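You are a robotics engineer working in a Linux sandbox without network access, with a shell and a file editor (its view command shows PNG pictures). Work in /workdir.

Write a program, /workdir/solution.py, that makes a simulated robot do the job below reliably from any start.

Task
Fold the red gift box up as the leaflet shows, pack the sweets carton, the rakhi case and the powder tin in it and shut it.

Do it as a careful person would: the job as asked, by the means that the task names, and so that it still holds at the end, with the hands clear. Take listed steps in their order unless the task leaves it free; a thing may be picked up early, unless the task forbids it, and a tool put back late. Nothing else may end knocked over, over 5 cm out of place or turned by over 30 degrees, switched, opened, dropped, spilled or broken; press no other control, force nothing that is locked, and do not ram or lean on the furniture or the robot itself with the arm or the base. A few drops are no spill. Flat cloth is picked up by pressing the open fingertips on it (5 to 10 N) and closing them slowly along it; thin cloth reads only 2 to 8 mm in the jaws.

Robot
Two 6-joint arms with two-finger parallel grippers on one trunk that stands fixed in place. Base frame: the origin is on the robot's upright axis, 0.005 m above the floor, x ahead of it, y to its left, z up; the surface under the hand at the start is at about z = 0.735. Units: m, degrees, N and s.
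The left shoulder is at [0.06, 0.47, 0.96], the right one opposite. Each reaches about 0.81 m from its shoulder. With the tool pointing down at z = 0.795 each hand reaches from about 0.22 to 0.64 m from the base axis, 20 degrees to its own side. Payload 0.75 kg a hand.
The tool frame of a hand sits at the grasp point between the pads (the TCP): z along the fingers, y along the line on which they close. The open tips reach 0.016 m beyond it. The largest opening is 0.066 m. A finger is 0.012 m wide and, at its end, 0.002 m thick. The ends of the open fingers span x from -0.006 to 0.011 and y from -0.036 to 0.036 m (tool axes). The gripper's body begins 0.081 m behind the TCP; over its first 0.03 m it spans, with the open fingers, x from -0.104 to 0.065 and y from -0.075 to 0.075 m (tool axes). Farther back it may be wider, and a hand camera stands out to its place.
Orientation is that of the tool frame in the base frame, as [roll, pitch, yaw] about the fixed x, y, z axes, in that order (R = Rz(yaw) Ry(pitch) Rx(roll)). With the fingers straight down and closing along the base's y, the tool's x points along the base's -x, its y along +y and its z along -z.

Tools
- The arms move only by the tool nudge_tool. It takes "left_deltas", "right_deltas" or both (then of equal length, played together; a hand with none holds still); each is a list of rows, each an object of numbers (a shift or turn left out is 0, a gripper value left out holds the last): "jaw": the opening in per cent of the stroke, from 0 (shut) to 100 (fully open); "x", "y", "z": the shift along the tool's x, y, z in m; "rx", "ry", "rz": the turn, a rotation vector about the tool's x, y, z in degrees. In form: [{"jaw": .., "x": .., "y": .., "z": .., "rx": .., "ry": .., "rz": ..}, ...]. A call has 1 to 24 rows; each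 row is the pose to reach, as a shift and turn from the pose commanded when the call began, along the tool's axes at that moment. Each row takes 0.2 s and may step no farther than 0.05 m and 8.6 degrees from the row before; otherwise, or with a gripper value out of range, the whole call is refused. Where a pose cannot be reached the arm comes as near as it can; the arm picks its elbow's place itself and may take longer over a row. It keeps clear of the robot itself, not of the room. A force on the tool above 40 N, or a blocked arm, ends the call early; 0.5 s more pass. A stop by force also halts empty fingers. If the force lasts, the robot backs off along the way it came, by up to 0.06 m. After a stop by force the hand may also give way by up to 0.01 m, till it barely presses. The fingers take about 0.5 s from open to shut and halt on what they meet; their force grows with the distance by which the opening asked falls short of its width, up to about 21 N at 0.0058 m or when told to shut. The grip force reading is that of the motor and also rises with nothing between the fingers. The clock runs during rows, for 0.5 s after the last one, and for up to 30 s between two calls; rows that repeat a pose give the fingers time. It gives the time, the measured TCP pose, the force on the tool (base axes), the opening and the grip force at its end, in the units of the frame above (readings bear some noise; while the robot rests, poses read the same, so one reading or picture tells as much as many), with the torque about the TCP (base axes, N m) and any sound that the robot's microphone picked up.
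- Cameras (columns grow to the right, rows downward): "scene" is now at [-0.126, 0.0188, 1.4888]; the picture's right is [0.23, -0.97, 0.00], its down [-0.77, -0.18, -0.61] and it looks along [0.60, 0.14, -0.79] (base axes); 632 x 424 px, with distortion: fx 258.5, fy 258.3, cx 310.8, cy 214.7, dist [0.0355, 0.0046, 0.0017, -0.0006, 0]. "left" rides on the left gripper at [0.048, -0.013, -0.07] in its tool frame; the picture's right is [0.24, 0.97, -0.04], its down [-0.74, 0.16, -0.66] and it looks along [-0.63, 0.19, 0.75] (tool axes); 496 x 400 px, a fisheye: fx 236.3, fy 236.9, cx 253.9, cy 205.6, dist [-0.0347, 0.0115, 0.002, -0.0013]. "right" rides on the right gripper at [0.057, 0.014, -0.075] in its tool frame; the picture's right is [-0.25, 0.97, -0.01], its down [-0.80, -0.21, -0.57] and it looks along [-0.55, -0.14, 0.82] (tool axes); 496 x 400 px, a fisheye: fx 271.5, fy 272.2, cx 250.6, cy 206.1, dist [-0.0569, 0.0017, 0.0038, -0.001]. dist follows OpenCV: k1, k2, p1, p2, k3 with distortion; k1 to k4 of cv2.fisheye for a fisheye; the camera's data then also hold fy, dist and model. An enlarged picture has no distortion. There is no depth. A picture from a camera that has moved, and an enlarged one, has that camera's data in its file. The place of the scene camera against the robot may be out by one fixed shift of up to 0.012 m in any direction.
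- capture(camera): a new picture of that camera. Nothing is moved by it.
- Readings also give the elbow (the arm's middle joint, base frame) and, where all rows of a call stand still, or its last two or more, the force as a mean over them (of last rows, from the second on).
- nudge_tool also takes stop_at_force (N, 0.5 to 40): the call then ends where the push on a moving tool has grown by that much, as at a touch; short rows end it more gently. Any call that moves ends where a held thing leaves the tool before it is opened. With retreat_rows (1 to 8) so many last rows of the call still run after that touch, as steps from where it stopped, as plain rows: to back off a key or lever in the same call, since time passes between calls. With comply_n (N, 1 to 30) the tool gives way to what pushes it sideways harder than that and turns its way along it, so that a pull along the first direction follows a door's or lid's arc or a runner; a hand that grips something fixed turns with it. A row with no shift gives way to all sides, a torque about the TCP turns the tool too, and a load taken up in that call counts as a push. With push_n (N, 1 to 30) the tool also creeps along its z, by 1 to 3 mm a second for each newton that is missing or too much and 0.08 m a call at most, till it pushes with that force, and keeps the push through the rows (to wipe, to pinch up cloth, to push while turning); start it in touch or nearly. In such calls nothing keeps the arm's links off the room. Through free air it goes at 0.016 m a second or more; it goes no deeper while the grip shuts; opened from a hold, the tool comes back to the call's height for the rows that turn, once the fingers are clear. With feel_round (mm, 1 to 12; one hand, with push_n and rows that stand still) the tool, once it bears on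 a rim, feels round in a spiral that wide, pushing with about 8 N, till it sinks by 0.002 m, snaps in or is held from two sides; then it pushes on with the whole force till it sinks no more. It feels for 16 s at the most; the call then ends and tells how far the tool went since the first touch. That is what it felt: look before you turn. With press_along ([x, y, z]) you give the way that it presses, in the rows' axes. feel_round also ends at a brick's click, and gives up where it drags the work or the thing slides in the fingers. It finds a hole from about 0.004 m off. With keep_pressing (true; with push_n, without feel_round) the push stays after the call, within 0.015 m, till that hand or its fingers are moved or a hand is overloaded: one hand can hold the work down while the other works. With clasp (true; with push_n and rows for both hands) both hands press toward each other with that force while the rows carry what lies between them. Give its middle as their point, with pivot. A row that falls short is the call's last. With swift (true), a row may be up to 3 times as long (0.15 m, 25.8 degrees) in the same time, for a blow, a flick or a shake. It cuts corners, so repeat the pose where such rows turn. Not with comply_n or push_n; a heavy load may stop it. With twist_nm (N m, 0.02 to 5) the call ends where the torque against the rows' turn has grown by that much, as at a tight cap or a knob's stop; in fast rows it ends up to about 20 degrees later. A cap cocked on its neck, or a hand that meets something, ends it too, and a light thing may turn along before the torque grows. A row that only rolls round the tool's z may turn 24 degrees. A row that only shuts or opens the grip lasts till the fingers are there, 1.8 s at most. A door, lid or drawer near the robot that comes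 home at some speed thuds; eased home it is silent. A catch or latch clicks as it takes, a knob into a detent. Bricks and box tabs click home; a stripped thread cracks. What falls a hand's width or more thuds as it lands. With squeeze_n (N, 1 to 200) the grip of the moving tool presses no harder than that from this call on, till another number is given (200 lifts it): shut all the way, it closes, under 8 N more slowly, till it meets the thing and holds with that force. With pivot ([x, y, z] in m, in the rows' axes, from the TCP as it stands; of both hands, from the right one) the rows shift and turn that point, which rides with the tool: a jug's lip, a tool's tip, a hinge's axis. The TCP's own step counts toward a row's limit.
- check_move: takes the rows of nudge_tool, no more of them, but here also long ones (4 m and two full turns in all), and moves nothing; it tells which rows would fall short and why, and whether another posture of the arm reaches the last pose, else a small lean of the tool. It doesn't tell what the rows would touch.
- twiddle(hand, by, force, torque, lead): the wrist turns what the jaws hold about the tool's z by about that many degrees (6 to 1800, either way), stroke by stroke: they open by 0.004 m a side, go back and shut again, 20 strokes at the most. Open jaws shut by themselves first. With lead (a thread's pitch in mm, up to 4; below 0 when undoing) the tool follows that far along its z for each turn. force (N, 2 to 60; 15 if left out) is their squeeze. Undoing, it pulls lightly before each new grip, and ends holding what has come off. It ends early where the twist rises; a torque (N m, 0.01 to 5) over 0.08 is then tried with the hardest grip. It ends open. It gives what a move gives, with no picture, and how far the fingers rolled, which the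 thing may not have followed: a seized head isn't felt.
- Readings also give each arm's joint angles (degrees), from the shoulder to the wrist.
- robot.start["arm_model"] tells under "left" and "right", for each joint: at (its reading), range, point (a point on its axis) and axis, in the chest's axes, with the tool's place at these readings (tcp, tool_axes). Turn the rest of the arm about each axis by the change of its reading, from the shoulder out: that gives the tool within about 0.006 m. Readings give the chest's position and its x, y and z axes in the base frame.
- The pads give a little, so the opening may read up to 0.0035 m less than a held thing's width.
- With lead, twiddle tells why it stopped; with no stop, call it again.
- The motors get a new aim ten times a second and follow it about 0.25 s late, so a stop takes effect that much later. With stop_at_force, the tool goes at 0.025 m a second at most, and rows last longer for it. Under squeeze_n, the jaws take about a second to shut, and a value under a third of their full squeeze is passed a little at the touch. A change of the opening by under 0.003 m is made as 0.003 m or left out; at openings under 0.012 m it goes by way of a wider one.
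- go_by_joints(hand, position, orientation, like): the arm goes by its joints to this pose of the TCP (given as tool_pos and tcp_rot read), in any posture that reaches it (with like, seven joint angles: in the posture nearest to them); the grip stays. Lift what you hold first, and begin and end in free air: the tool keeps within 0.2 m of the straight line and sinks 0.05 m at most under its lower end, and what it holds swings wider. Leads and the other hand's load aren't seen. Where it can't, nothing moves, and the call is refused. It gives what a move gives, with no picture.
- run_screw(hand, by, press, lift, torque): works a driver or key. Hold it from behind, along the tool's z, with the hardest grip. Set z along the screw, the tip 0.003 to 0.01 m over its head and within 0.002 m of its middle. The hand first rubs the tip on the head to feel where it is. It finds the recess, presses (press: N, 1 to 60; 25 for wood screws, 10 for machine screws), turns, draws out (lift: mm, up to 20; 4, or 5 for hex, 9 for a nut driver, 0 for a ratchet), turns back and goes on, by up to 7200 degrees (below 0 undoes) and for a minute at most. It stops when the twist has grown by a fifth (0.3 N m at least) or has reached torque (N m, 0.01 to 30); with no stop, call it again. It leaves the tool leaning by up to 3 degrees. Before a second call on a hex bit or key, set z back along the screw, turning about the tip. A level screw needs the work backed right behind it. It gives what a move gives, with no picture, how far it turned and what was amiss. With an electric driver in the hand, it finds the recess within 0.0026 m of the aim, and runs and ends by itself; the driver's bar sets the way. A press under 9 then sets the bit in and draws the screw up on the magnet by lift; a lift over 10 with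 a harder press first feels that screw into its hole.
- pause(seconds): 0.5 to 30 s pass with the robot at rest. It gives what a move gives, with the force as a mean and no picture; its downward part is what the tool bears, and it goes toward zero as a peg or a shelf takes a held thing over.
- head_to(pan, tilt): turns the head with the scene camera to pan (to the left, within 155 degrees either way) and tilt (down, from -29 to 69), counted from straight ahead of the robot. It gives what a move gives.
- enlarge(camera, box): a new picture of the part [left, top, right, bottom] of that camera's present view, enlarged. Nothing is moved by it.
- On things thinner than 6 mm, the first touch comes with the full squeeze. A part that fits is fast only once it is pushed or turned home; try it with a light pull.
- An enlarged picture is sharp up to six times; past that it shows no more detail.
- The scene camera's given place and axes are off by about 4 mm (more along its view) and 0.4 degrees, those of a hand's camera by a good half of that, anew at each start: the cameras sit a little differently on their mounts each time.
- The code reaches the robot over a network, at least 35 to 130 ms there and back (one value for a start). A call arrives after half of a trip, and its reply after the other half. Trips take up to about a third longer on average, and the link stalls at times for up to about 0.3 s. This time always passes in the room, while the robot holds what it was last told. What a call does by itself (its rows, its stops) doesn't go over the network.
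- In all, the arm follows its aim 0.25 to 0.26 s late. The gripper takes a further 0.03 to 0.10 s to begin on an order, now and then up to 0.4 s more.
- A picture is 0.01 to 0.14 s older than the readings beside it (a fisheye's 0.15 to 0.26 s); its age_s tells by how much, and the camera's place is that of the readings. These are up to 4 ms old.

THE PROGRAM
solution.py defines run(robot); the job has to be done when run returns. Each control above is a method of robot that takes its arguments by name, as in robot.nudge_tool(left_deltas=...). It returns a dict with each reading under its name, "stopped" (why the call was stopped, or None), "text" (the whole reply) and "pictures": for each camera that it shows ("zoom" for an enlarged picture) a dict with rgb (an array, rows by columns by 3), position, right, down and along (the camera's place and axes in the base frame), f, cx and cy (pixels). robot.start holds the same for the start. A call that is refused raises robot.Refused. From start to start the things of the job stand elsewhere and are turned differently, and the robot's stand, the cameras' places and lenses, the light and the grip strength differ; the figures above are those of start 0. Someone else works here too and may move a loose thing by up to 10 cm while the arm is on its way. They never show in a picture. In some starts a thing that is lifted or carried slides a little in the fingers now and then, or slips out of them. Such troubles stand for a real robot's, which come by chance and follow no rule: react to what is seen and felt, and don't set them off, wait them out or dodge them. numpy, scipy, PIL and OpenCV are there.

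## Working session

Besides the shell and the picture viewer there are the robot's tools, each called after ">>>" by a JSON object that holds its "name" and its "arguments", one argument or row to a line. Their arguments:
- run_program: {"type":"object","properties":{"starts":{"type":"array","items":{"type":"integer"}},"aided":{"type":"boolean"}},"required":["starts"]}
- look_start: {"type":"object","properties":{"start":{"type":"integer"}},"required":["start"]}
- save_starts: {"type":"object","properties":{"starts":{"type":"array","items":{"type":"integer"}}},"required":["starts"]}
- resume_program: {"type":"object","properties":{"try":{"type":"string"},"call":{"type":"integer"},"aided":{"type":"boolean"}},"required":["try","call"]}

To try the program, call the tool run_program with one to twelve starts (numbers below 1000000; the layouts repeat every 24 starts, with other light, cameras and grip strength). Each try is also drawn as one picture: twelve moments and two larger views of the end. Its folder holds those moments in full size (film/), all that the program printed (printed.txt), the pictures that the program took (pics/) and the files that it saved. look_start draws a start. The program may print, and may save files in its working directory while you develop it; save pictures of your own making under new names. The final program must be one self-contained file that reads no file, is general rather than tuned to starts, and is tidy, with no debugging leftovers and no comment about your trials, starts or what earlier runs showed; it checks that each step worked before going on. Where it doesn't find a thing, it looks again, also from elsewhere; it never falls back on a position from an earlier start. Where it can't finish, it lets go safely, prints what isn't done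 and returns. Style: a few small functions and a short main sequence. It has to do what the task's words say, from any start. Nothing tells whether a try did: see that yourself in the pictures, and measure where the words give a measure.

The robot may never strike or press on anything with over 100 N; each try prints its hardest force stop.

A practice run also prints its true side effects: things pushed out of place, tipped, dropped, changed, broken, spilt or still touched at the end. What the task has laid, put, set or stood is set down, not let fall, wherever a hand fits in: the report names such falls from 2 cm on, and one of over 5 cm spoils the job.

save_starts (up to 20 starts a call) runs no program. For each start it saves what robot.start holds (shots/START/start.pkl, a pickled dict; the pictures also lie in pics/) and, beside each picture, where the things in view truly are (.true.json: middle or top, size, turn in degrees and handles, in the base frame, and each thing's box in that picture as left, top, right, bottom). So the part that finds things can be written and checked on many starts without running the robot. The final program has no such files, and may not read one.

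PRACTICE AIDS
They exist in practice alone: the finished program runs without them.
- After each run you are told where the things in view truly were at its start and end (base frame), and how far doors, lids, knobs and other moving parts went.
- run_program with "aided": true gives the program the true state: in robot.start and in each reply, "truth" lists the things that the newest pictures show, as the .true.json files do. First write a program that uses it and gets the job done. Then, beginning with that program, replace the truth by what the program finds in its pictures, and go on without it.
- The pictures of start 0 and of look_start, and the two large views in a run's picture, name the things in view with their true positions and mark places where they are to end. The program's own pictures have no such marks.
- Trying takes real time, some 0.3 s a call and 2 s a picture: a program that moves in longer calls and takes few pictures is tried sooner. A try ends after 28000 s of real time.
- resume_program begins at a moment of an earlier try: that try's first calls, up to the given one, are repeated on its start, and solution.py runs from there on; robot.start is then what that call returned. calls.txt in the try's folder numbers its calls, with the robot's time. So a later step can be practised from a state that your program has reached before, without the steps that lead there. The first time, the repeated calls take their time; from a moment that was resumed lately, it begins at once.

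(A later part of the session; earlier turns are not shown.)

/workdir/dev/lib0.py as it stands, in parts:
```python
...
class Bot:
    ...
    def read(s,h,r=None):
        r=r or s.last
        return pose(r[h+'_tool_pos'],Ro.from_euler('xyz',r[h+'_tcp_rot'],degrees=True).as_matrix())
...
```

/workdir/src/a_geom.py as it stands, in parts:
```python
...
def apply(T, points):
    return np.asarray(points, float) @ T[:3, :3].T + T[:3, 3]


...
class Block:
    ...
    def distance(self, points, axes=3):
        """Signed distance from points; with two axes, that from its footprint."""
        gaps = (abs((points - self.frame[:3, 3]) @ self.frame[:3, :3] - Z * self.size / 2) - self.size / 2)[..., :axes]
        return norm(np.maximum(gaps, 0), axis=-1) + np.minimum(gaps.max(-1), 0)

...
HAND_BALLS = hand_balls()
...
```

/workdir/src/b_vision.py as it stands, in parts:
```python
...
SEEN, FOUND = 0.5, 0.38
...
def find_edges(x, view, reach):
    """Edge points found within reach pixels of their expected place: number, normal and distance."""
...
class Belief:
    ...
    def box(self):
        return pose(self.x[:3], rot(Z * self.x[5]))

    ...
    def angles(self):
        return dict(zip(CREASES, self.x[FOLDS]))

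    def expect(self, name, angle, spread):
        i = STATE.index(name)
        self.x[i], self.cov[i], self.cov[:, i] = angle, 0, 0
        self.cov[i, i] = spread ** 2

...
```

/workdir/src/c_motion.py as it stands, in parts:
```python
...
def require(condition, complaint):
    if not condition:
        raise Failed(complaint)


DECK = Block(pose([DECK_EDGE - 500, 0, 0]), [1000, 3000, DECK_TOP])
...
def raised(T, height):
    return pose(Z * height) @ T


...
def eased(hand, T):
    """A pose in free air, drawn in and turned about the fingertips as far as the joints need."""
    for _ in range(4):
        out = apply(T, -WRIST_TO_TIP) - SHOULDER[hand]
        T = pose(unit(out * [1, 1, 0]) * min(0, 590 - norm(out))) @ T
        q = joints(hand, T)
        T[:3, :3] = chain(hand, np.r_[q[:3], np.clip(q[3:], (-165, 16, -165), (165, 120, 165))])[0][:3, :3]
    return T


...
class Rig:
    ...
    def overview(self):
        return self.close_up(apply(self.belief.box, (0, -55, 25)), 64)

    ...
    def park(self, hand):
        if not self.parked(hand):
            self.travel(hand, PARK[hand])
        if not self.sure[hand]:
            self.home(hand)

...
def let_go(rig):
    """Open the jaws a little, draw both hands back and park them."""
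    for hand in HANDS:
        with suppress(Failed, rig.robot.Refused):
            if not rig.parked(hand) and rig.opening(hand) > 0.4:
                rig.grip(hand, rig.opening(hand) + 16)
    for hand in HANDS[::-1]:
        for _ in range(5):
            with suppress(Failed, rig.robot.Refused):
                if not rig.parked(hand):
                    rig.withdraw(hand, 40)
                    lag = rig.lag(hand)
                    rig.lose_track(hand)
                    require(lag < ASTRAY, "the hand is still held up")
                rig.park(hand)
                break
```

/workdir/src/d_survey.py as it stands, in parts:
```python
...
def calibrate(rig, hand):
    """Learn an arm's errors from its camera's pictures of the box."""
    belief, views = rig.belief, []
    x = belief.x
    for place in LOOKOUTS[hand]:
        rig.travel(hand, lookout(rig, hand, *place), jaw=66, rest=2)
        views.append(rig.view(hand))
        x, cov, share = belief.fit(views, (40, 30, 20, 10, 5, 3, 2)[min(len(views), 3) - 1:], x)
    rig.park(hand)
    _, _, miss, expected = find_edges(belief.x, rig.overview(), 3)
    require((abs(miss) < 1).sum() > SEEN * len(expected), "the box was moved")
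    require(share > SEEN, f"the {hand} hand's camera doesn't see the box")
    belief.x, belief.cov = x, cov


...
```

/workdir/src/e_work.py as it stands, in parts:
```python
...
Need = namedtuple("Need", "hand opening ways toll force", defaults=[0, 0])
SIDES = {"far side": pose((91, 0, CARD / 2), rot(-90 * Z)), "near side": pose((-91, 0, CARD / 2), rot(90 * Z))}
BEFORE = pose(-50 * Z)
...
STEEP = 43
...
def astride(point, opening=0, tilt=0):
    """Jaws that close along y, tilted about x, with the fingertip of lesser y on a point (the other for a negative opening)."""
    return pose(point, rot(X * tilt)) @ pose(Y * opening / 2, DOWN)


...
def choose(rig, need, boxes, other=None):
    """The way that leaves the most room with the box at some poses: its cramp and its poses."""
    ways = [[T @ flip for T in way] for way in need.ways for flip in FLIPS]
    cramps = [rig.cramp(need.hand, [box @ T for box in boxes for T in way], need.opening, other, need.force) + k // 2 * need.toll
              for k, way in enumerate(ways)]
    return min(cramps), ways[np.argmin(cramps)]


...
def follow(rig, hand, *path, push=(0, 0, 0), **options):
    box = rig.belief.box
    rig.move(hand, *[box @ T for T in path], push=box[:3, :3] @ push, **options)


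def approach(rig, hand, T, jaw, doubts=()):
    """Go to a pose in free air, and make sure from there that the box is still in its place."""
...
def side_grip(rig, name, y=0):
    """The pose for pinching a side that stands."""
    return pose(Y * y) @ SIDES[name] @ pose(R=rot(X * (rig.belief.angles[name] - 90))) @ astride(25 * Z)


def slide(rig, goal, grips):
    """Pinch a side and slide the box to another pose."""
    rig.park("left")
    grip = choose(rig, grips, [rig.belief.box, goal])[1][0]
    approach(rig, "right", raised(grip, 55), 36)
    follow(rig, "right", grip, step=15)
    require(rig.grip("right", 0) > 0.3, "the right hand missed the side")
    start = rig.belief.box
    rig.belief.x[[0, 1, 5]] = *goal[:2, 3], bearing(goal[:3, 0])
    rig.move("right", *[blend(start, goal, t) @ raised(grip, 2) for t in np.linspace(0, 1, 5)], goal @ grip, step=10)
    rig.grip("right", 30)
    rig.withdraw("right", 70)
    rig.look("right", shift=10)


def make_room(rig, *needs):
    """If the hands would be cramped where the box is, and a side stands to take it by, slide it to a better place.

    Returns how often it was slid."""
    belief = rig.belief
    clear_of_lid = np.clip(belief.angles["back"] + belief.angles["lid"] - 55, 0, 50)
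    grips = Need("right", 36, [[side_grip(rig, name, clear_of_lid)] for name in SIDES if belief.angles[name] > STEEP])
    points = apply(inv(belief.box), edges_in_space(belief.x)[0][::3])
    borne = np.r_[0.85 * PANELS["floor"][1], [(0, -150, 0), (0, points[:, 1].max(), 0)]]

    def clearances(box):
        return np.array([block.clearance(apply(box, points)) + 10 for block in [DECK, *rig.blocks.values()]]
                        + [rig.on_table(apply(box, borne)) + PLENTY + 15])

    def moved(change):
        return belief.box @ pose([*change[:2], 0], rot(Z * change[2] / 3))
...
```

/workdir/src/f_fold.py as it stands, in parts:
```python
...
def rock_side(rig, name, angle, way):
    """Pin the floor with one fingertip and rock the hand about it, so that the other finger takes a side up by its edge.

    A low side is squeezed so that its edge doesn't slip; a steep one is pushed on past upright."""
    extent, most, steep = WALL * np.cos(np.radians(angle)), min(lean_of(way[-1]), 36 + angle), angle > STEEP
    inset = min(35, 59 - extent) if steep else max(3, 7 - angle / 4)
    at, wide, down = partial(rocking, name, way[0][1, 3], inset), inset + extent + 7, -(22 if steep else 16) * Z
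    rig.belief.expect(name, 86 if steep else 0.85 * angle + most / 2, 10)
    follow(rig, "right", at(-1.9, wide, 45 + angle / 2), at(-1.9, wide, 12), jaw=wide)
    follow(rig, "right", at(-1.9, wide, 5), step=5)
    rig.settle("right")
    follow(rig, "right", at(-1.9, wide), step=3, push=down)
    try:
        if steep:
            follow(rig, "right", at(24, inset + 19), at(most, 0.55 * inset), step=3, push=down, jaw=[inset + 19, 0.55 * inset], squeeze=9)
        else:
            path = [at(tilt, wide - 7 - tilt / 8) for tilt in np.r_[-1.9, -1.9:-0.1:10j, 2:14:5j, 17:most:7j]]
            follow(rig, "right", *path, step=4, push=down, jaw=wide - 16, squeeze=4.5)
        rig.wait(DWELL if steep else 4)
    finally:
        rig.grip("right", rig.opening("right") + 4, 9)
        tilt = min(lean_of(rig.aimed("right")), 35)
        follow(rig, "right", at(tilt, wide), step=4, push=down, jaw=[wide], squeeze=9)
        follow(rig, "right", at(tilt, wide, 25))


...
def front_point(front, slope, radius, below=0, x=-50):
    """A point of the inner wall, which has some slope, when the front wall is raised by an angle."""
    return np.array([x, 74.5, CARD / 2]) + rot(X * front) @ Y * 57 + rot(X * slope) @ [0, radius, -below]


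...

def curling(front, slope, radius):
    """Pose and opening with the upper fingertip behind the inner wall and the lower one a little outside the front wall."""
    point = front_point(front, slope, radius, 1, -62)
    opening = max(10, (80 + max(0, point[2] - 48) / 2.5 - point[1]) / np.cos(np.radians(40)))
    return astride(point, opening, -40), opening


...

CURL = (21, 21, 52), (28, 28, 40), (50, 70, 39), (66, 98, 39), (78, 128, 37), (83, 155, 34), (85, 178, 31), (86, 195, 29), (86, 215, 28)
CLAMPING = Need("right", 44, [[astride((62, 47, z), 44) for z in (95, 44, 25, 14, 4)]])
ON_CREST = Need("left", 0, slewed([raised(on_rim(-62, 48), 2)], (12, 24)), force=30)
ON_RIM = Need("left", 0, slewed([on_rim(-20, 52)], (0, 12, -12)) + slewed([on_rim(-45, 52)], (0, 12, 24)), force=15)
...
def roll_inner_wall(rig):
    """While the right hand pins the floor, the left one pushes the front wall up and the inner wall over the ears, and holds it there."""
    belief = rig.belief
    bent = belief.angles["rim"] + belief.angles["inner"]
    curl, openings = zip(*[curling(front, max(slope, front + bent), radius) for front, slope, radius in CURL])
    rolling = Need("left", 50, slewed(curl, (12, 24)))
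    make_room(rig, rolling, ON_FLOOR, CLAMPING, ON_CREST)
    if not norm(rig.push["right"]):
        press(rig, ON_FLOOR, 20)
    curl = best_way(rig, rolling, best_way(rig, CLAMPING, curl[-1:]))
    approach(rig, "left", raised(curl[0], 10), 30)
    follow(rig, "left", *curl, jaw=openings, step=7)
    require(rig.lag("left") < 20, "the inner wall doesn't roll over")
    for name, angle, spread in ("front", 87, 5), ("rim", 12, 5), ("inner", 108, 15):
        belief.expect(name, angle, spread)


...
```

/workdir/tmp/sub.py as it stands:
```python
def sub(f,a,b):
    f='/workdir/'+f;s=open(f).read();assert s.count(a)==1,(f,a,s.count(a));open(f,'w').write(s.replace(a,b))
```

```bash
cd /workdir && cat > tmp/e.py <<'E'
exec(open('/workdir/tmp/sub.py').read())
sub('src/f_fold.py','''def curling(front, slope, radius):
    """Pose and opening with the upper fingertip behind the inner wall and the lower one a little outside the front wall."""
    point = front_point(front, slope, radius, 1, -62)
    opening = max(10, (80 + max(0, point[2] - 48) / 2.5 - point[1]) / np.cos(np.radians(40)))
    return astride(point, opening, -40), opening
''','''def curling(front, slope, radius, opening):
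    """Open jaws with the upper fingertip behind the inner wall; the lower one stays clear of the box."""
    return astride(front_point(front, slope, radius, 1, -62), opening, -40)
''')
sub('src/f_fold.py','''(86, 215, 28)
''','''(86, 215, 28)
CURL_OPENINGS = 20, 26, 52, 52, 52, 52, 52, 52, 52
''')
sub('src/f_fold.py','''    curl, openings = zip(*[curling(front, max(slope, front + bent), radius) for front, slope, radius in CURL])
''','''    curl = [curling(front, max(slope, front + bent), radius, opening) for (front, slope, radius), opening in zip(CURL, CURL_OPENINGS)]
''')
sub('src/f_fold.py','''raised(curl[0], 10), 30)
    follow(rig, "left", *curl, jaw=openings, step=7)''','''raised(curl[0], 10), CURL_OPENINGS[0])
    follow(rig, "left", *curl, jaw=CURL_OPENINGS, step=7)''')
sub('src/e_work.py','''    grip = choose(rig, grips, [rig.belief.box, goal])[1][0]
    approach(rig, "right", raised(grip, 55), 36)
''','''    before, grip = choose(rig, grips, [rig.belief.box, goal])[1]
    approach(rig, "right", before, 36)
''')
sub('src/e_work.py','''    grips = Need("right", 36, [[side_grip(rig, name, clear_of_lid)] for name in SIDES if belief.angles[name] > STEEP])
''','''    grips = [side_grip(rig, name, clear_of_lid) for name in SIDES if belief.angles[name] > STEEP]
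    grips = Need("right", 36, [[grip @ BEFORE, grip] for grip in grips])
''')
sub('src/c_motion.py','''    """A pose in free air, drawn in and turned about the fingertips as far as the joints need."""''','''    """A pose in free air, shifted and turned about the fingertips as far as the joints and the deck need."""''')
sub('src/c_motion.py','''(165, 120, 165))])[0][:3, :3]
''','''(165, 120, 165))])[0][:3, :3]
        T[:3, 3] += (X + Z) * max(0, 5 - (DECK.distance(apply(T, HAND_BALLS[:, :3])) - HAND_BALLS[:, 3]).min())
''')
sub('src/d_survey.py','''    belief, views = rig.belief, []
    x = belief.x
''','''    def edges_in_place():
        rig.park(hand)
        return (abs(find_edges(belief.x, rig.overview(), 3)[2]) < 1).sum()

    belief, views = rig.belief, []
    x, before = belief.x, edges_in_place()
''')
sub('src/d_survey.py','''    rig.park(hand)
    _, _, miss, expected = find_edges(belief.x, rig.overview(), 3)
    require((abs(miss) < 1).sum() > SEEN * len(expected), "the box was moved")
''','''    require(edges_in_place() > 0.7 * before, "the box was moved")
''')
sub('src/f_fold.py','''    rig.belief.expect(name, 86 if steep else 0.85 * angle + most / 2, 10)
''','''    rig.belief.expect(name, 86 if steep else 0.85 * angle + most / 2, 10)
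    for ear in name.replace("side", "front ear"), name.replace("side", "back ear"):
        rig.belief.expect(ear, 0, 5 if steep else 0.01)
''')
E
python3 tmp/e.py; ./rs - 99 3; ./dry "0 5 9" "6 7 11" 2>&1 | tail -40; grep -h "ffe\|far front ear" runs/081_start9/log.txt | head -3; ./lg 081_start9 | sed -n '/ 140 /,/ 183 /p' | cut -c1-200
```

```text
0 [388 -143 10] bring_in_left>[380 -202 2] roll_inner_wall>[392 -206 -10] raise_back>[331 -270 12] (s2) rton:l0[300 -40] (s0) rton:r0 (r2) case:l0[280 -20] (r0) case:r0 (p4) tin:l0[280 20] (p1) tin:r0 tuck>[349 -271 -1] t=867 cpu=18
 r arm turn_ears/bend/crease 0; l BOX turn_ears/park/travel 0
5 [457 -98 20] raise_sides>[461 -147 18] raise_sides>[419 -157 6] bring_in_left>[418 -225 23] roll_inner_wall>[446 -223 -3] (s2) rton:l0[320 -20] (s0) rton:r0 (r2) case:l0[320 -20] (r0) case:r0 (p5) tin:l0[320 0] (p2) tin:r12 t=871 cpu=23
 r arm turn_ears/bend/crease -7; l q4 lock_front/raise_front/take_inner_wall -8; r q35 crease_lid/bend/crease -2; l BOX crease_lid/park/travel 0
9 [403 -357 -12] raise_sides>[419 -334 -24] bring_in_left>[344 -321 0] roll_inner_wall>[372 -261 -10] turn_ears>[369 -255 -8] raise_back>[360 -262 13] (s4217) (r2) case:r25 (s91) (p3) tin:r12 (s20) rton:l12[440 0] (s17) rton:r12 tuck>[356 -261 3] t=842 cpu=30
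 r q4 calibrate/travel -7; r arm turn_ears/bend/crease -1
6 [383 -213 -42] bring_in_left>[392 -216 -10] raise_back>[328 -272 13] (s2714) (r3) case:l12[280 -20] (s2714) (r0) case:r0 (s2738) (p7) tin:l0[280 -40] (s2738) (p5) tin:r12 (s2738) DRAW (s28) rton:l25[280 -40] (s24) rton:r12 tuck>[337 -273 -7] t=845 cpu=20
 r q4 calibrate/travel -9; l BOX turn_ears/park/travel 0
7 [367 -302 15] raise_sides>[376 -256 -11] bring_in_left>[365 -255 0] roll_inner_wall>[375 -258 -9] raise_back>[344 -253 7] (s4) rton:r25[320 -100] (s0) rton:r0 (r1) case:r25 (p8) tin:r40[400 -20] (p1) tin:r0 tuck>[360 -253 0] t=854 cpu=24
 r q4 calibrate/travel -8; r deck raise_sides/rock_side -5; r arm turn_ears/bend/crease -5
11 [453 -258 -6] bring_in_left>[379 -244 1] roll_inner_wall>[387 -247 -8] raise_back>[378 -267 4] (s4) rton:r25[400 -100] (s0) rton:r0 (r3) case:l12[440 0] (r0) case:r12 (p6) tin:l40[360 -140] (p1) tin:r0 tuck>[374 -267 -1] t=886 cpu=21
 r arm turn_ears/bend/crease -6
   look 183 0.69 [ 408.8 -332.7  -22. ] (409, -337, 746, -22, 0) far side 90/88.3 far front ear 0/-11.2 far back ear 0/-11.2
   look 187 0.73 [ 408.9 -332.7  -22.1] (409, -337, 746, -22, 0) far front ear 0/-11.2 far back ear 0/-11.2
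   look 194 0.6 [ 344.8 -317.5   -2.1] (346, -321, 746, -2, 0) far front ear 0/-11.2 far back ear 0/-11.2
```

```bash
cd /workdir; ./rs - 99 3
```

```text
(no output)
```

>>> {"name": "run_program", "arguments": {
  "starts": [3,4,8,10],
  "aided": true
}}

```text
start 3: the program ran to its end; ended at 1179 s after 637 calls; force stops 1, the hardest at 40 N; side effects: none; picture: runs/082_start3/film.png
truly, at the start (base frame, m): red gift box middle [0.373, -0.228, 0.75], turned -167.0 degrees; sweets carton middle [0.387, 0.113, 0.767], turned -72.0 degrees; red gift box inside top [0.373, -0.229, 0.751], turned -167.0 degrees; rakhi case middle [0.481, 0.135, 0.767], turned 13.0 degrees; powder tin middle [0.561, 0.141, 0.768], turned 9.0 degrees; small project board middle [0.485, 0.121, 0.753], turned 96.0 degrees; red gift box inner wall middle [0.338, -0.075, 0.75], turned to -0.0 degrees (shut 90.0, open 0.0); red gift box wall top middle [0.344, -0.102, 0.75], turned to -0.0 degrees (shut 90.0, open 0.0); red gift box front wall middle [0.35, -0.13, 0.75], turned to -0.0 degrees (shut 90.0, open 0.0); red gift box right front ear middle [0.236, -0.155, 0.75], turned to -0.0 degrees (shut 90.0, open 0.0); red gift box right side middle [0.259, -0.254, 0.75], turned to -0.0 degrees (shut 90.0, open 0.0); red gift box left front ear middle [0.464, -0.103, 0.75], turned to -0.0 degrees (shut 90.0, open 0.0); red gift box left side middle [0.487, -0.202, 0.75], turned to -0.0 degrees (shut 90.0, open 0.0); red gift box back wall middle [0.395, -0.326, 0.75], turned to -0.0 degrees (shut 90.0, open 0.0); red gift box right back ear middle [0.281, -0.351, 0.75], turned to 0.0 degrees (shut 90.0, open 0.0); red gift box left back ear middle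 [0.509, -0.3, 0.75], turned to 0.0 degrees (shut 90.0, open 0.0)
truly, at the end (base frame, m): red gift box middle [0.326, -0.282, 0.75], turned 177.0 degrees; sweets carton middle [0.326, -0.316, 0.76], turned -3.0 degrees; red gift box inside top [0.326, -0.283, 0.751], turned 177.0 degrees; rakhi case middle [0.299, -0.253, 0.76], turned -93.0 degrees; powder tin middle [0.366, -0.257, 0.761], turned -84.0 degrees; red gift box right back ear middle [0.259, -0.352, 0.776], turned to 89.5 degrees (shut 90.0, open 0.0); red gift box back wall middle [0.323, -0.358, 0.776], turned to 87.7 degrees (shut 90.0, open 0.0); red gift box left back ear middle [0.386, -0.357, 0.775], turned to 89.5 degrees (shut 90.0, open 0.0); red gift box lid middle [0.326, -0.288, 0.802], turned to 92.1 degrees (shut 90.0, open 0.0); red gift box right lid wing middle [0.238, -0.28, 0.782], turned to 88.8 degrees (shut 90.0, open 0.0); red gift box right side middle [0.235, -0.278, 0.776], turned to 89.3 degrees (shut 90.0, open 0.0); red gift box left lid wing middle [0.414, -0.288, 0.782], turned to 88.2 degrees (shut 90.0, open 0.0); red gift box left side middle [0.417, -0.286, 0.776], turned to 90.8 degrees (shut 90.0, open 0.0)
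truly, parts that move: red gift box inner wall turns from 90 (shut) to 0 (open) degrees: -0 at the start, -0.8 to 126.2 on the way, 88.8 at the end; red gift box wall top turns from 90 (shut) to 0 (open) degrees: -0 at the start, -4.1 to 91.7 on the way, 90.4 at the end; red gift box front wall turns from 90 (shut) to 0 (open) degrees: -0 at the start, -0.7 to 90.5 on the way, 89.5 at the end; red gift box right front ear turns from 90 (shut) to 0 (open) degrees: -0 at the start, -8.4 to 142.6 on the way, 89.6 at the end; red gift box right side turns from 90 (shut) to 0 (open) degrees: -0 at the start, -0 to 141.5 on the way, 89.3 at the end; red gift box left front ear turns from 90 (shut) to 0 (open) degrees: -0 at the start, -11.5 to 142.6 on the way, 89.6 at the end; red gift box left side turns from 90 (shut) to 0 (open) degrees: -0 at the start, -0 to 143.3 on the way, 90.8 at the end; red gift box back wall turns from 90 (shut) to 0 (open) degrees: -0 at the start, -2.7 to 87.7 on the way, 87.7 at the end

start 4: the program ran to its end; ended at 1150 s after 652 calls; force stops 0; side effects: none; picture: runs/082_start4/film.png
truly, at the start (base frame, m): red gift box middle [0.362, -0.17, 0.747], turned -176.0 degrees; sweets carton middle [0.493, 0.121, 0.764], turned -141.0 degrees; red gift box inside top [0.362, -0.172, 0.748], turned -176.0 degrees; rakhi case middle [0.394, 0.128, 0.764], turned 72.0 degrees; powder tin middle [0.327, 0.168, 0.764], turned 132.0 degrees; small project board middle [0.399, 0.146, 0.75], turned -105.0 degrees; red gift box right side middle [0.245, -0.178, 0.747], turned to -0.0 degrees (shut 90.0, open 0.0); red gift box front wall middle [0.356, -0.07, 0.747], turned to -0.0 degrees (shut 90.0, open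 0.0); red gift box right front ear middle [0.239, -0.077, 0.747], turned to -0.0 degrees (shut 90.0, open 0.0); red gift box wall top middle [0.354, -0.042, 0.747], turned to -0.0 degrees (shut 90.0, open 0.0); red gift box inner wall middle [0.352, -0.014, 0.747], turned to -0.0 degrees (shut 90.0, open 0.0); red gift box back wall middle [0.368, -0.271, 0.747], turned to -0.0 degrees (shut 90.0, open 0.0); red gift box right back ear middle [0.252, -0.278, 0.747], turned to 0.0 degrees (shut 90.0, open 0.0); red gift box left side middle [0.479, -0.163, 0.747], turned to -0.0 degrees (shut 90.0, open 0.0); red gift box left front ear middle [0.472, -0.062, 0.747], turned to -0.0 degrees (shut 90.0, open 0.0); red gift box left back ear middle [0.485, -0.263, 0.747], turned to 0.0 degrees (shut 90.0, open 0.0)
truly, at the end (base frame, m): red gift box middle [0.327, -0.276, 0.747], turned 172.0 degrees; sweets carton middle [0.317, -0.31, 0.758], turned -9.0 degrees; red gift box inside top [0.327, -0.277, 0.748], turned 172.0 degrees; rakhi case middle [0.301, -0.242, 0.758], turned 81.0 degrees; powder tin middle [0.367, -0.254, 0.758], turned 35.0 degrees; red gift box back wall middle [0.316, -0.351, 0.773], turned to 87.7 degrees (shut 90.0, open 0.0); red gift box right back ear middle [0.253, -0.338, 0.773], turned to 89.5 degrees (shut 90.0, open 0.0); red gift box left back ear middle [0.379, -0.357, 0.773], turned to 89.5 degrees (shut 90.0, open 0.0); red gift box lid middle [0.326, -0.281, 0.799], turned to 92.6 degrees (shut 90.0, open 0.0); red gift box right lid wing middle [0.239, -0.265, 0.778], turned to 89.0 degrees (shut 90.0, open 0.0); red gift box right side middle [0.236, -0.263, 0.773], turned to 89.3 degrees (shut 90.0, open 0.0); red gift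 box left lid wing middle [0.414, -0.291, 0.778], turned to 88.1 degrees (shut 90.0, open 0.0); red gift box left side middle [0.417, -0.289, 0.773], turned to 90.3 degrees (shut 90.0, open 0.0)
truly, parts that move: red gift box right side turns from 90 (shut) to 0 (open) degrees: -0 at the start, -0 to 143.4 on the way, 89.3 at the end; red gift box front wall turns from 90 (shut) to 0 (open) degrees: -0 at the start, -2.2 to 90.5 on the way, 89.5 at the end; red gift box right front ear turns from 90 (shut) to 0 (open) degrees: -0 at the start, -11.6 to 142.6 on the way, 89.6 at the end; red gift box wall top turns from 90 (shut) to 0 (open) degrees: -0 at the start, -4.2 to 92.6 on the way, 90.2 at the end; red gift box inner wall turns from 90 (shut) to 0 (open) degrees: -0 at the start, -1.4 to 126.7 on the way, 89 at the end; red gift box back wall turns from 90 (shut) to 0 (open) degrees: -0 at the start, -2.3 to 87.7 on the way, 87.7 at the end; red gift box right back ear turns from 90 (shut) to 0 (open) degrees: 0 at the start, -11.6 to 141.5 on the way, 89.5 at the end; red gift box left side turns from 90 (shut) to 0 (open) degrees: -0 at the start, -0 to 142.3 on the way, 90.3 at the end

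start 8: the program ran to its end; ended at 580 s after 324 calls; force stops 0; side effects: gift right side is still touched; picture: runs/082_start8/film.png
truly, at the start (base frame, m): red gift box middle [0.395, -0.198, 0.748], turned 165.0 degrees; sweets carton middle [0.522, 0.153, 0.766], turned 173.0 degrees; red gift box inside top [0.394, -0.199, 0.749], turned 165.0 degrees; rakhi case middle [0.484, 0.073, 0.766], turned 62.0 degrees; powder tin middle [0.455, 0.012, 0.767], turned 75.0 degrees; red gift box front wall middle [0.42, -0.1, 0.748], turned to -0.0 degrees (shut 90.0, open 0.0); red gift box right side middle [0.281, -0.169, 0.748], turned to -0.0 degrees (shut 90.0, open 0.0); small project board middle [0.491, 0.072, 0.753], turned -25.0 degrees; red gift box back wall middle [0.369, -0.295, 0.748], turned to 0.0 degrees (shut 90.0, open 0.0); red gift box wall top middle [0.427, -0.073, 0.748], turned to -0.0 degrees (shut 90.0, open 0.0); red gift box right front ear middle [0.307, -0.07, 0.748], turned to -0.0 degrees (shut 90.0, open 0.0); red gift box inner wall middle [0.434, -0.046, 0.748], turned to -0.0 degrees (shut 90.0, open 0.0); red gift box left side middle [0.508, -0.227, 0.748], turned to 0.0 degrees (shut 90.0, open 0.0); red gift box right back ear middle [0.257, -0.265, 0.748], turned to 0.0 degrees (shut 90.0, open 0.0); red gift box left front ear middle [0.533, -0.129, 0.748], turned to -0.0 degrees (shut 90.0, open 0.0); red gift box left back ear middle [0.483, -0.324, 0.748], turned to 0.0 degrees (shut 90.0, open 0.0)
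truly, at the end (base frame, m): red gift box middle [0.385, -0.2, 0.751], turned 160.0 degrees; sweets carton middle [0.53, 0.156, 0.766], turned 176.0 degrees; red gift box inside top [0.385, -0.201, 0.752], turned 160.0 degrees; rakhi case middle [0.504, 0.078, 0.766], turned 69.0 degrees; powder tin middle [0.476, 0.019, 0.767], turned 79.0 degrees; red gift box right side middle [0.296, -0.168, 0.777], turned to 82.1 degrees (shut 90.0, open 0.0); red gift box right back ear middle [0.262, -0.262, 0.776], turned to -1.2 degrees (shut 90.0, open 0.0); red gift box right front ear middle [0.35, -0.106, 0.781], turned to 81.8 degrees (shut 90.0, open 0.0); red gift box back wall middle [0.351, -0.295, 0.75], turned to -0.3 degrees (shut 90.0, open 0.0); small project board middle [0.5, 0.063, 0.753], turned -21.0 degrees; red gift box inner wall middle [0.439, -0.053, 0.748], turned to 1.3 degrees (shut 90.0, open 0.0); red gift box front wall middle [0.42, -0.106, 0.75], turned to -3.6 degrees (shut 90.0, open 0.0); red gift box wall top middle [0.43, -0.079, 0.748], turned to 1.9 degrees (shut 90.0, open 0.0); red gift box left front ear middle [0.471, -0.152, 0.779], turned to 84.5 degrees (shut 90.0, open 0.0); red gift box right lid wing middle [0.215, -0.352, 0.749], turned to 0.0 degrees (shut 90.0, open 0.0); red gift box left side middle [0.473, -0.232, 0.777], turned to 85.9 degrees (shut 90.0, open 0.0)
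truly, parts that move: red gift box front wall turns from 90 (shut) to 0 (open) degrees: -0 at the start, -33.2 to 0.3 on the way, -3.6 at the end; red gift box right side turns from 90 (shut) to 0 (open) degrees: -0 at the start, -0 to 143.6 on the way, 82.1 at the end; red gift box back wall turns from 90 (shut) to 0 (open) degrees: 0 at the start, -2.7 to 1.2 on the way, -0.3 at the end; red gift box wall top turns from 90 (shut) to 0 (open) degrees: -0 at the start, -3.7 to 4 on the way, 1.9 at the end; red gift box right front ear turns from 90 (shut) to 0 (open) degrees: -0 at the start, -12 to 142.1 on the way, 81.8 at the end; red gift box inner wall turns from 90 (shut) to 0 (open) degrees: -0 at the start, -2.5 to 5.8 on the way, 1.3 at the end; red gift box left side turns from 90 (shut) to 0 (open) degrees: 0 at the start, 0 to 145.5 on the way, 85.9 at the end; red gift box right back ear turns from 90 (shut) to 0 (open) degrees: 0 at the start, -12 to 0 on the way, -1.2 at the end

start 10: the program ran to its end; ended at 1242 s after 688 calls; force stops 2, the hardest at 44 N; side effects: gift roll is still touched; gift lid is still touched; gift flap is still touched; picture: runs/082_start10/film.png
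truly, at the start (base frame, m): red gift box middle [0.421, -0.148, 0.747], turned 169.0 degrees; sweets carton middle [0.375, 0.169, 0.766], turned 19.0 degrees; red gift box inside top [0.421, -0.149, 0.748], turned 169.0 degrees; rakhi case middle [0.344, 0.253, 0.765], turned -124.0 degrees; powder tin middle [0.402, 0.34, 0.766], turned 52.0 degrees; small project board middle [0.372, 0.255, 0.751], turned 173.0 degrees; red gift box right front ear middle [0.326, -0.026, 0.747], turned to -0.0 degrees (shut 90.0, open 0.0); red gift box right side middle [0.306, -0.126, 0.747], turned to -0.0 degrees (shut 90.0, open 0.0); red gift box front wall middle [0.44, -0.049, 0.747], turned to -0.0 degrees (shut 90.0, open 0.0); red gift box wall top middle [0.446, -0.021, 0.747], turned to -0.0 degrees (shut 90.0, open 0.0); red gift box right back ear middle [0.288, -0.224, 0.747], turned to 0.0 degrees (shut 90.0, open 0.0); red gift box inner wall middle [0.451, 0.006, 0.747], turned to -0.0 degrees (shut 90.0, open 0.0); red gift box back wall middle [0.403, -0.247, 0.747], turned to -0.0 degrees (shut 90.0, open 0.0); red gift box right lid wing middle [0.278, -0.326, 0.747], turned to 0.0 degrees (shut 90.0, open 0.0); red gift box left front ear middle [0.555, -0.07, 0.747], turned to -0.0 degrees (shut 90.0, open 0.0); red gift box left side middle [0.536, -0.17, 0.747], turned to -0.0 degrees (shut 90.0, open 0.0)
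truly, at the end (base frame, m): red gift box middle [0.349, -0.269, 0.747], turned -179.0 degrees; sweets carton middle [0.349, -0.305, 0.758], turned 180.0 degrees; red gift box inside top [0.349, -0.27, 0.748], turned -179.0 degrees; rakhi case middle [0.322, -0.243, 0.758], turned 89.0 degrees; powder tin middle [0.387, -0.242, 0.759], turned 142.0 degrees; red gift box right front ear middle [0.286, -0.198, 0.773], turned to 89.6 degrees (shut 90.0, open 0.0); red gift box left lid wing middle [0.438, -0.281, 0.847], turned to 86.5 degrees (shut 90.0, open 0.0); red gift box lid flap middle [0.348, -0.245, 0.895], turned to 106.7 degrees (shut 90.0, open 0.0); red gift box lid middle [0.349, -0.301, 0.856], turned to 37.2 degrees (shut 90.0, open 0.0); red gift box wall top middle [0.348, -0.196, 0.799], turned to 92.1 degrees (shut 90.0, open 0.0); red gift box front wall middle [0.348, -0.194, 0.774], turned to 89.5 degrees (shut 90.0, open 0.0); red gift box inner wall middle [0.348, -0.199, 0.774], turned to 87.1 degrees (shut 90.0, open 0.0); red gift box right side middle [0.258, -0.27, 0.773], turned to 89.5 degrees (shut 90.0, open 0.0); red gift box right lid wing middle [0.261, -0.284, 0.847], turned to 89.6 degrees (shut 90.0, open 0.0); red gift box left side middle [0.439, -0.268, 0.773], turned to 91.3 degrees (shut 90.0, open 0.0); red gift box left back ear middle [0.413, -0.34, 0.772], turned to 89.6 degrees (shut 90.0, open 0.0)
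truly, parts that move: red gift box right front ear turns from 90 (shut) to 0 (open) degrees: -0 at the start, -9.2 to 142.5 on the way, 89.6 at the end; red gift box right side turns from 90 (shut) to 0 (open) degrees: -0 at the start, -0 to 141.7 on the way, 89.5 at the end; red gift box front wall turns from 90 (shut) to 0 (open) degrees: -0 at the start, -4.4 to 91.3 on the way, 89.5 at the end; red gift box wall top turns from 90 (shut) to 0 (open) degrees: -0 at the start, -0.1 to 93.5 on the way, 92.1 at the end; red gift box right back ear turns from 90 (shut) to 0 (open) degrees: 0 at the start, -9.1 to 142 on the way, 88.3 at the end; red gift box inner wall turns from 90 (shut) to 0 (open) degrees: -0 at the start, -2.5 to 126.1 on the way, 87.1 at the end; red gift box back wall turns from 90 (shut) to 0 (open) degrees: -0 at the start, -2.3 to 89.7 on the way, 89.7 at the end; red gift box right lid wing turns from 90 (shut) to 0 (open) degrees: 0 at the start, 0 to 150.8 on the way, 89.6 at the end
```

```bash
cd /workdir && for s in 3 4 8 10; do echo "=== $s"; ./lm 082_start$s 4 200; done
```

```text
=== 3
== saved 33 next step 1 t=46
 look 52 0.88 [ 377.5 -227. 12.8] (377, -226, 750, 13, 0) ns 8/12.6
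 look 67 0.69 [ 377.2 -226.1 13.2] (377, -225, 750, 13, 0) ns 35/31.9
MISHAP stopped in row 16 (right hand) the force on the tool passed its limit at 40 N  [rock_s, follow, move]
== saved 77 mishap t=126
=== 4
=== 8
 look 119 0.76 [ 386.6 -194.5 -15.7] (390, -196, 748, -16, 0) fs 88/86.1 ffe -5/-6.0 fbe 1/-6.0
 look 122 0.79 [ 386.5 -194.5 -15.7] (390, -196, 748, -16, 0) fbe 1/-6.0
 look 137 0.79 [ 386.5 -194.1 -15.7] (390, -195, 748, -16, 0) fbe 1/-6.0 ns 6/6.9
 look 152 0.72 [ 386. -193.7 -15.9] (389, -195, 748, -16, 0) fbe 1/-6.0 ns 28/26.5
MISHAP stopped in row 24 (right hand) the held thing left the tool [rock_s, follow, move]
== saved 162 mishap t=262
 look 248 0.7 [ 389.7 -193.9 -16.4] (390, -194, 748, -16, 0) fbe -0/-6.0
 look 259 0.71 [ 389.6 -193.7 -16.5] (389, -194, 748, -16, 0) fbe -0/-6.0 nfe 85/84.4
== saved 261 next step 4 t=451
 look 264 0.71 [ 388.8 -193.2 -16.5] (389, -193, 748, -16, 0) fbe -0/-6.0
MISHAP the left hand missed the inner wall [lock_front, raise_front, take_inner_wall, require]
== saved 273 mishap t=475
 look 282 0.64 [ 386.6 -193.5 -16.6] (387, -194, 749, -17, 1) fbe -0/-5.9
 look 285 0.7 [ 386.7 -193.5 -16.7] (387, -194, 749, -17, 1) ffe 90/84.6 fbe -0/-5.9
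 look 289 0.67 [ 386.6 -193.5 -16.7] (387, -194, 749, -17, 1) ffe 90/84.6 fbe -0/-5.9
MISHAP the left hand missed the inner wall [lock_front, raise_front, take_inner_wall, require]
== saved 298 mishap t=527
 look 307 0.59 [ 385.5 -195.9 -18.1] (385, -196, 750, -18, 1) front 90/? rim 8/? fbe -0/-5.9
 look 310 0.67 [ 385.6 -196.1 -18.2] (385, -196, 750, -18, 1) front -1/-4.3 rim 8/1.6 ffe 90/84.6 fbe -0/-5.9
 look 314 0.64 [ 385.4 -196. -18.2] (385, -196, 750, -18, 1) rim 8/1.6 ffe 90/84.6 fbe -0/-5.9
MISHAP the left hand missed the inner wall [lock_front, raise_front, take_inner_wall, require]
== saved 323 mishap t=580
=== 10
== saved 33 next step 1 t=47
 look 51 0.93 [ 424.5 -155.5 -11.2] (420, -150, 747, -11, 0) fs 6/5.7
MISHAP stopped in row 1 (right hand) the held thing left the tool [rock_s, follow, move]
== saved 62 mishap t=100
 look 373 0.75 [ 374.8 -188.7 -14.6] (375, -186, 747, -15, 0) fbe 83/84.3
 look 387 0.76 [ 374.1 -189.7 -14.7] (374, -187, 748, -15, 1) ffe 90/89.6 nbe 82/84.3
== saved 388 next step 6 t=682
 slide [ 329. -275.] 12
MISHAP stopped in row 2 (right hand) the arm was blocked [crease_lid, raise_back, travel, move]
== saved 400 mishap t=705
 grip move_gift l 0 [123.7 447.8 9.6] [131.3 398.1 9.5] w50.3 F15.7 [-1 1 6]
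 grip move_gift r 0 [ -9.4 241.7 2.9] [ 40. 232.4 2.9] w50.3 F15.5 [-4 -6 4]
 look 529 0.68 [ 327.4 -271.2 11.1] (328, -269, 747, 11, 0) front 95/89.5
 grip move_gift l 0 [ 95.6 530.7 10.1] [134.9 492.2 9.8] w55.0 F12.5 [-4 3 4]
MISHAP the rakhi case was moved [move_gift, require]
== saved 553 mishap t=1002
 look 622 0.67 [ 327.2 -271.3 11.3] (328, -269, 747, 11, 0) front 96/89.5
 look 629 0.69 [ 338. -276.9 -3.8] (338, -275, 747, -4, 0) front 96/89.5
 look 637 0.72 [ 337.9 -276.8 -3.8] (338, -275, 747, -4, 0) front 96/89.5
 644 {lid 16, flap 61, fwing 88, nwing 90} (338, -275, 748, -4, 1)
MISHAP stopped in row 3 (right hand) the force on the tool passed its limit at 40 N  [shut, tuck, follow, move]
== saved 647 mishap t=1158
 look 670 0.67 [ 342.9 -276.4 -2.6] (343, -274, 747, -3, 0) front 97/89.5 inner 93/87.1 nfe 95/89.6
 look 674 0.79 [ 342.9 -276.5 -2.6] (343, -274, 747, -3, 0) rim 93/92.1 inner 93/87.1
 look 678 0.74 [ 342.8 -276.4 -2.6] (343, -274, 747, -3, 0) front 96/89.5 nfe 95/89.6
 685 {back 37, lid 18, flap 70, fwing 87, nwing 90} (343, -274, 747, -3, 0)
MISHAP stopped in row 21 (right hand) the force on the tool passed its limit at 44 N  [shut, tuck, follow, move]
== saved 687 mishap t=1242
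```

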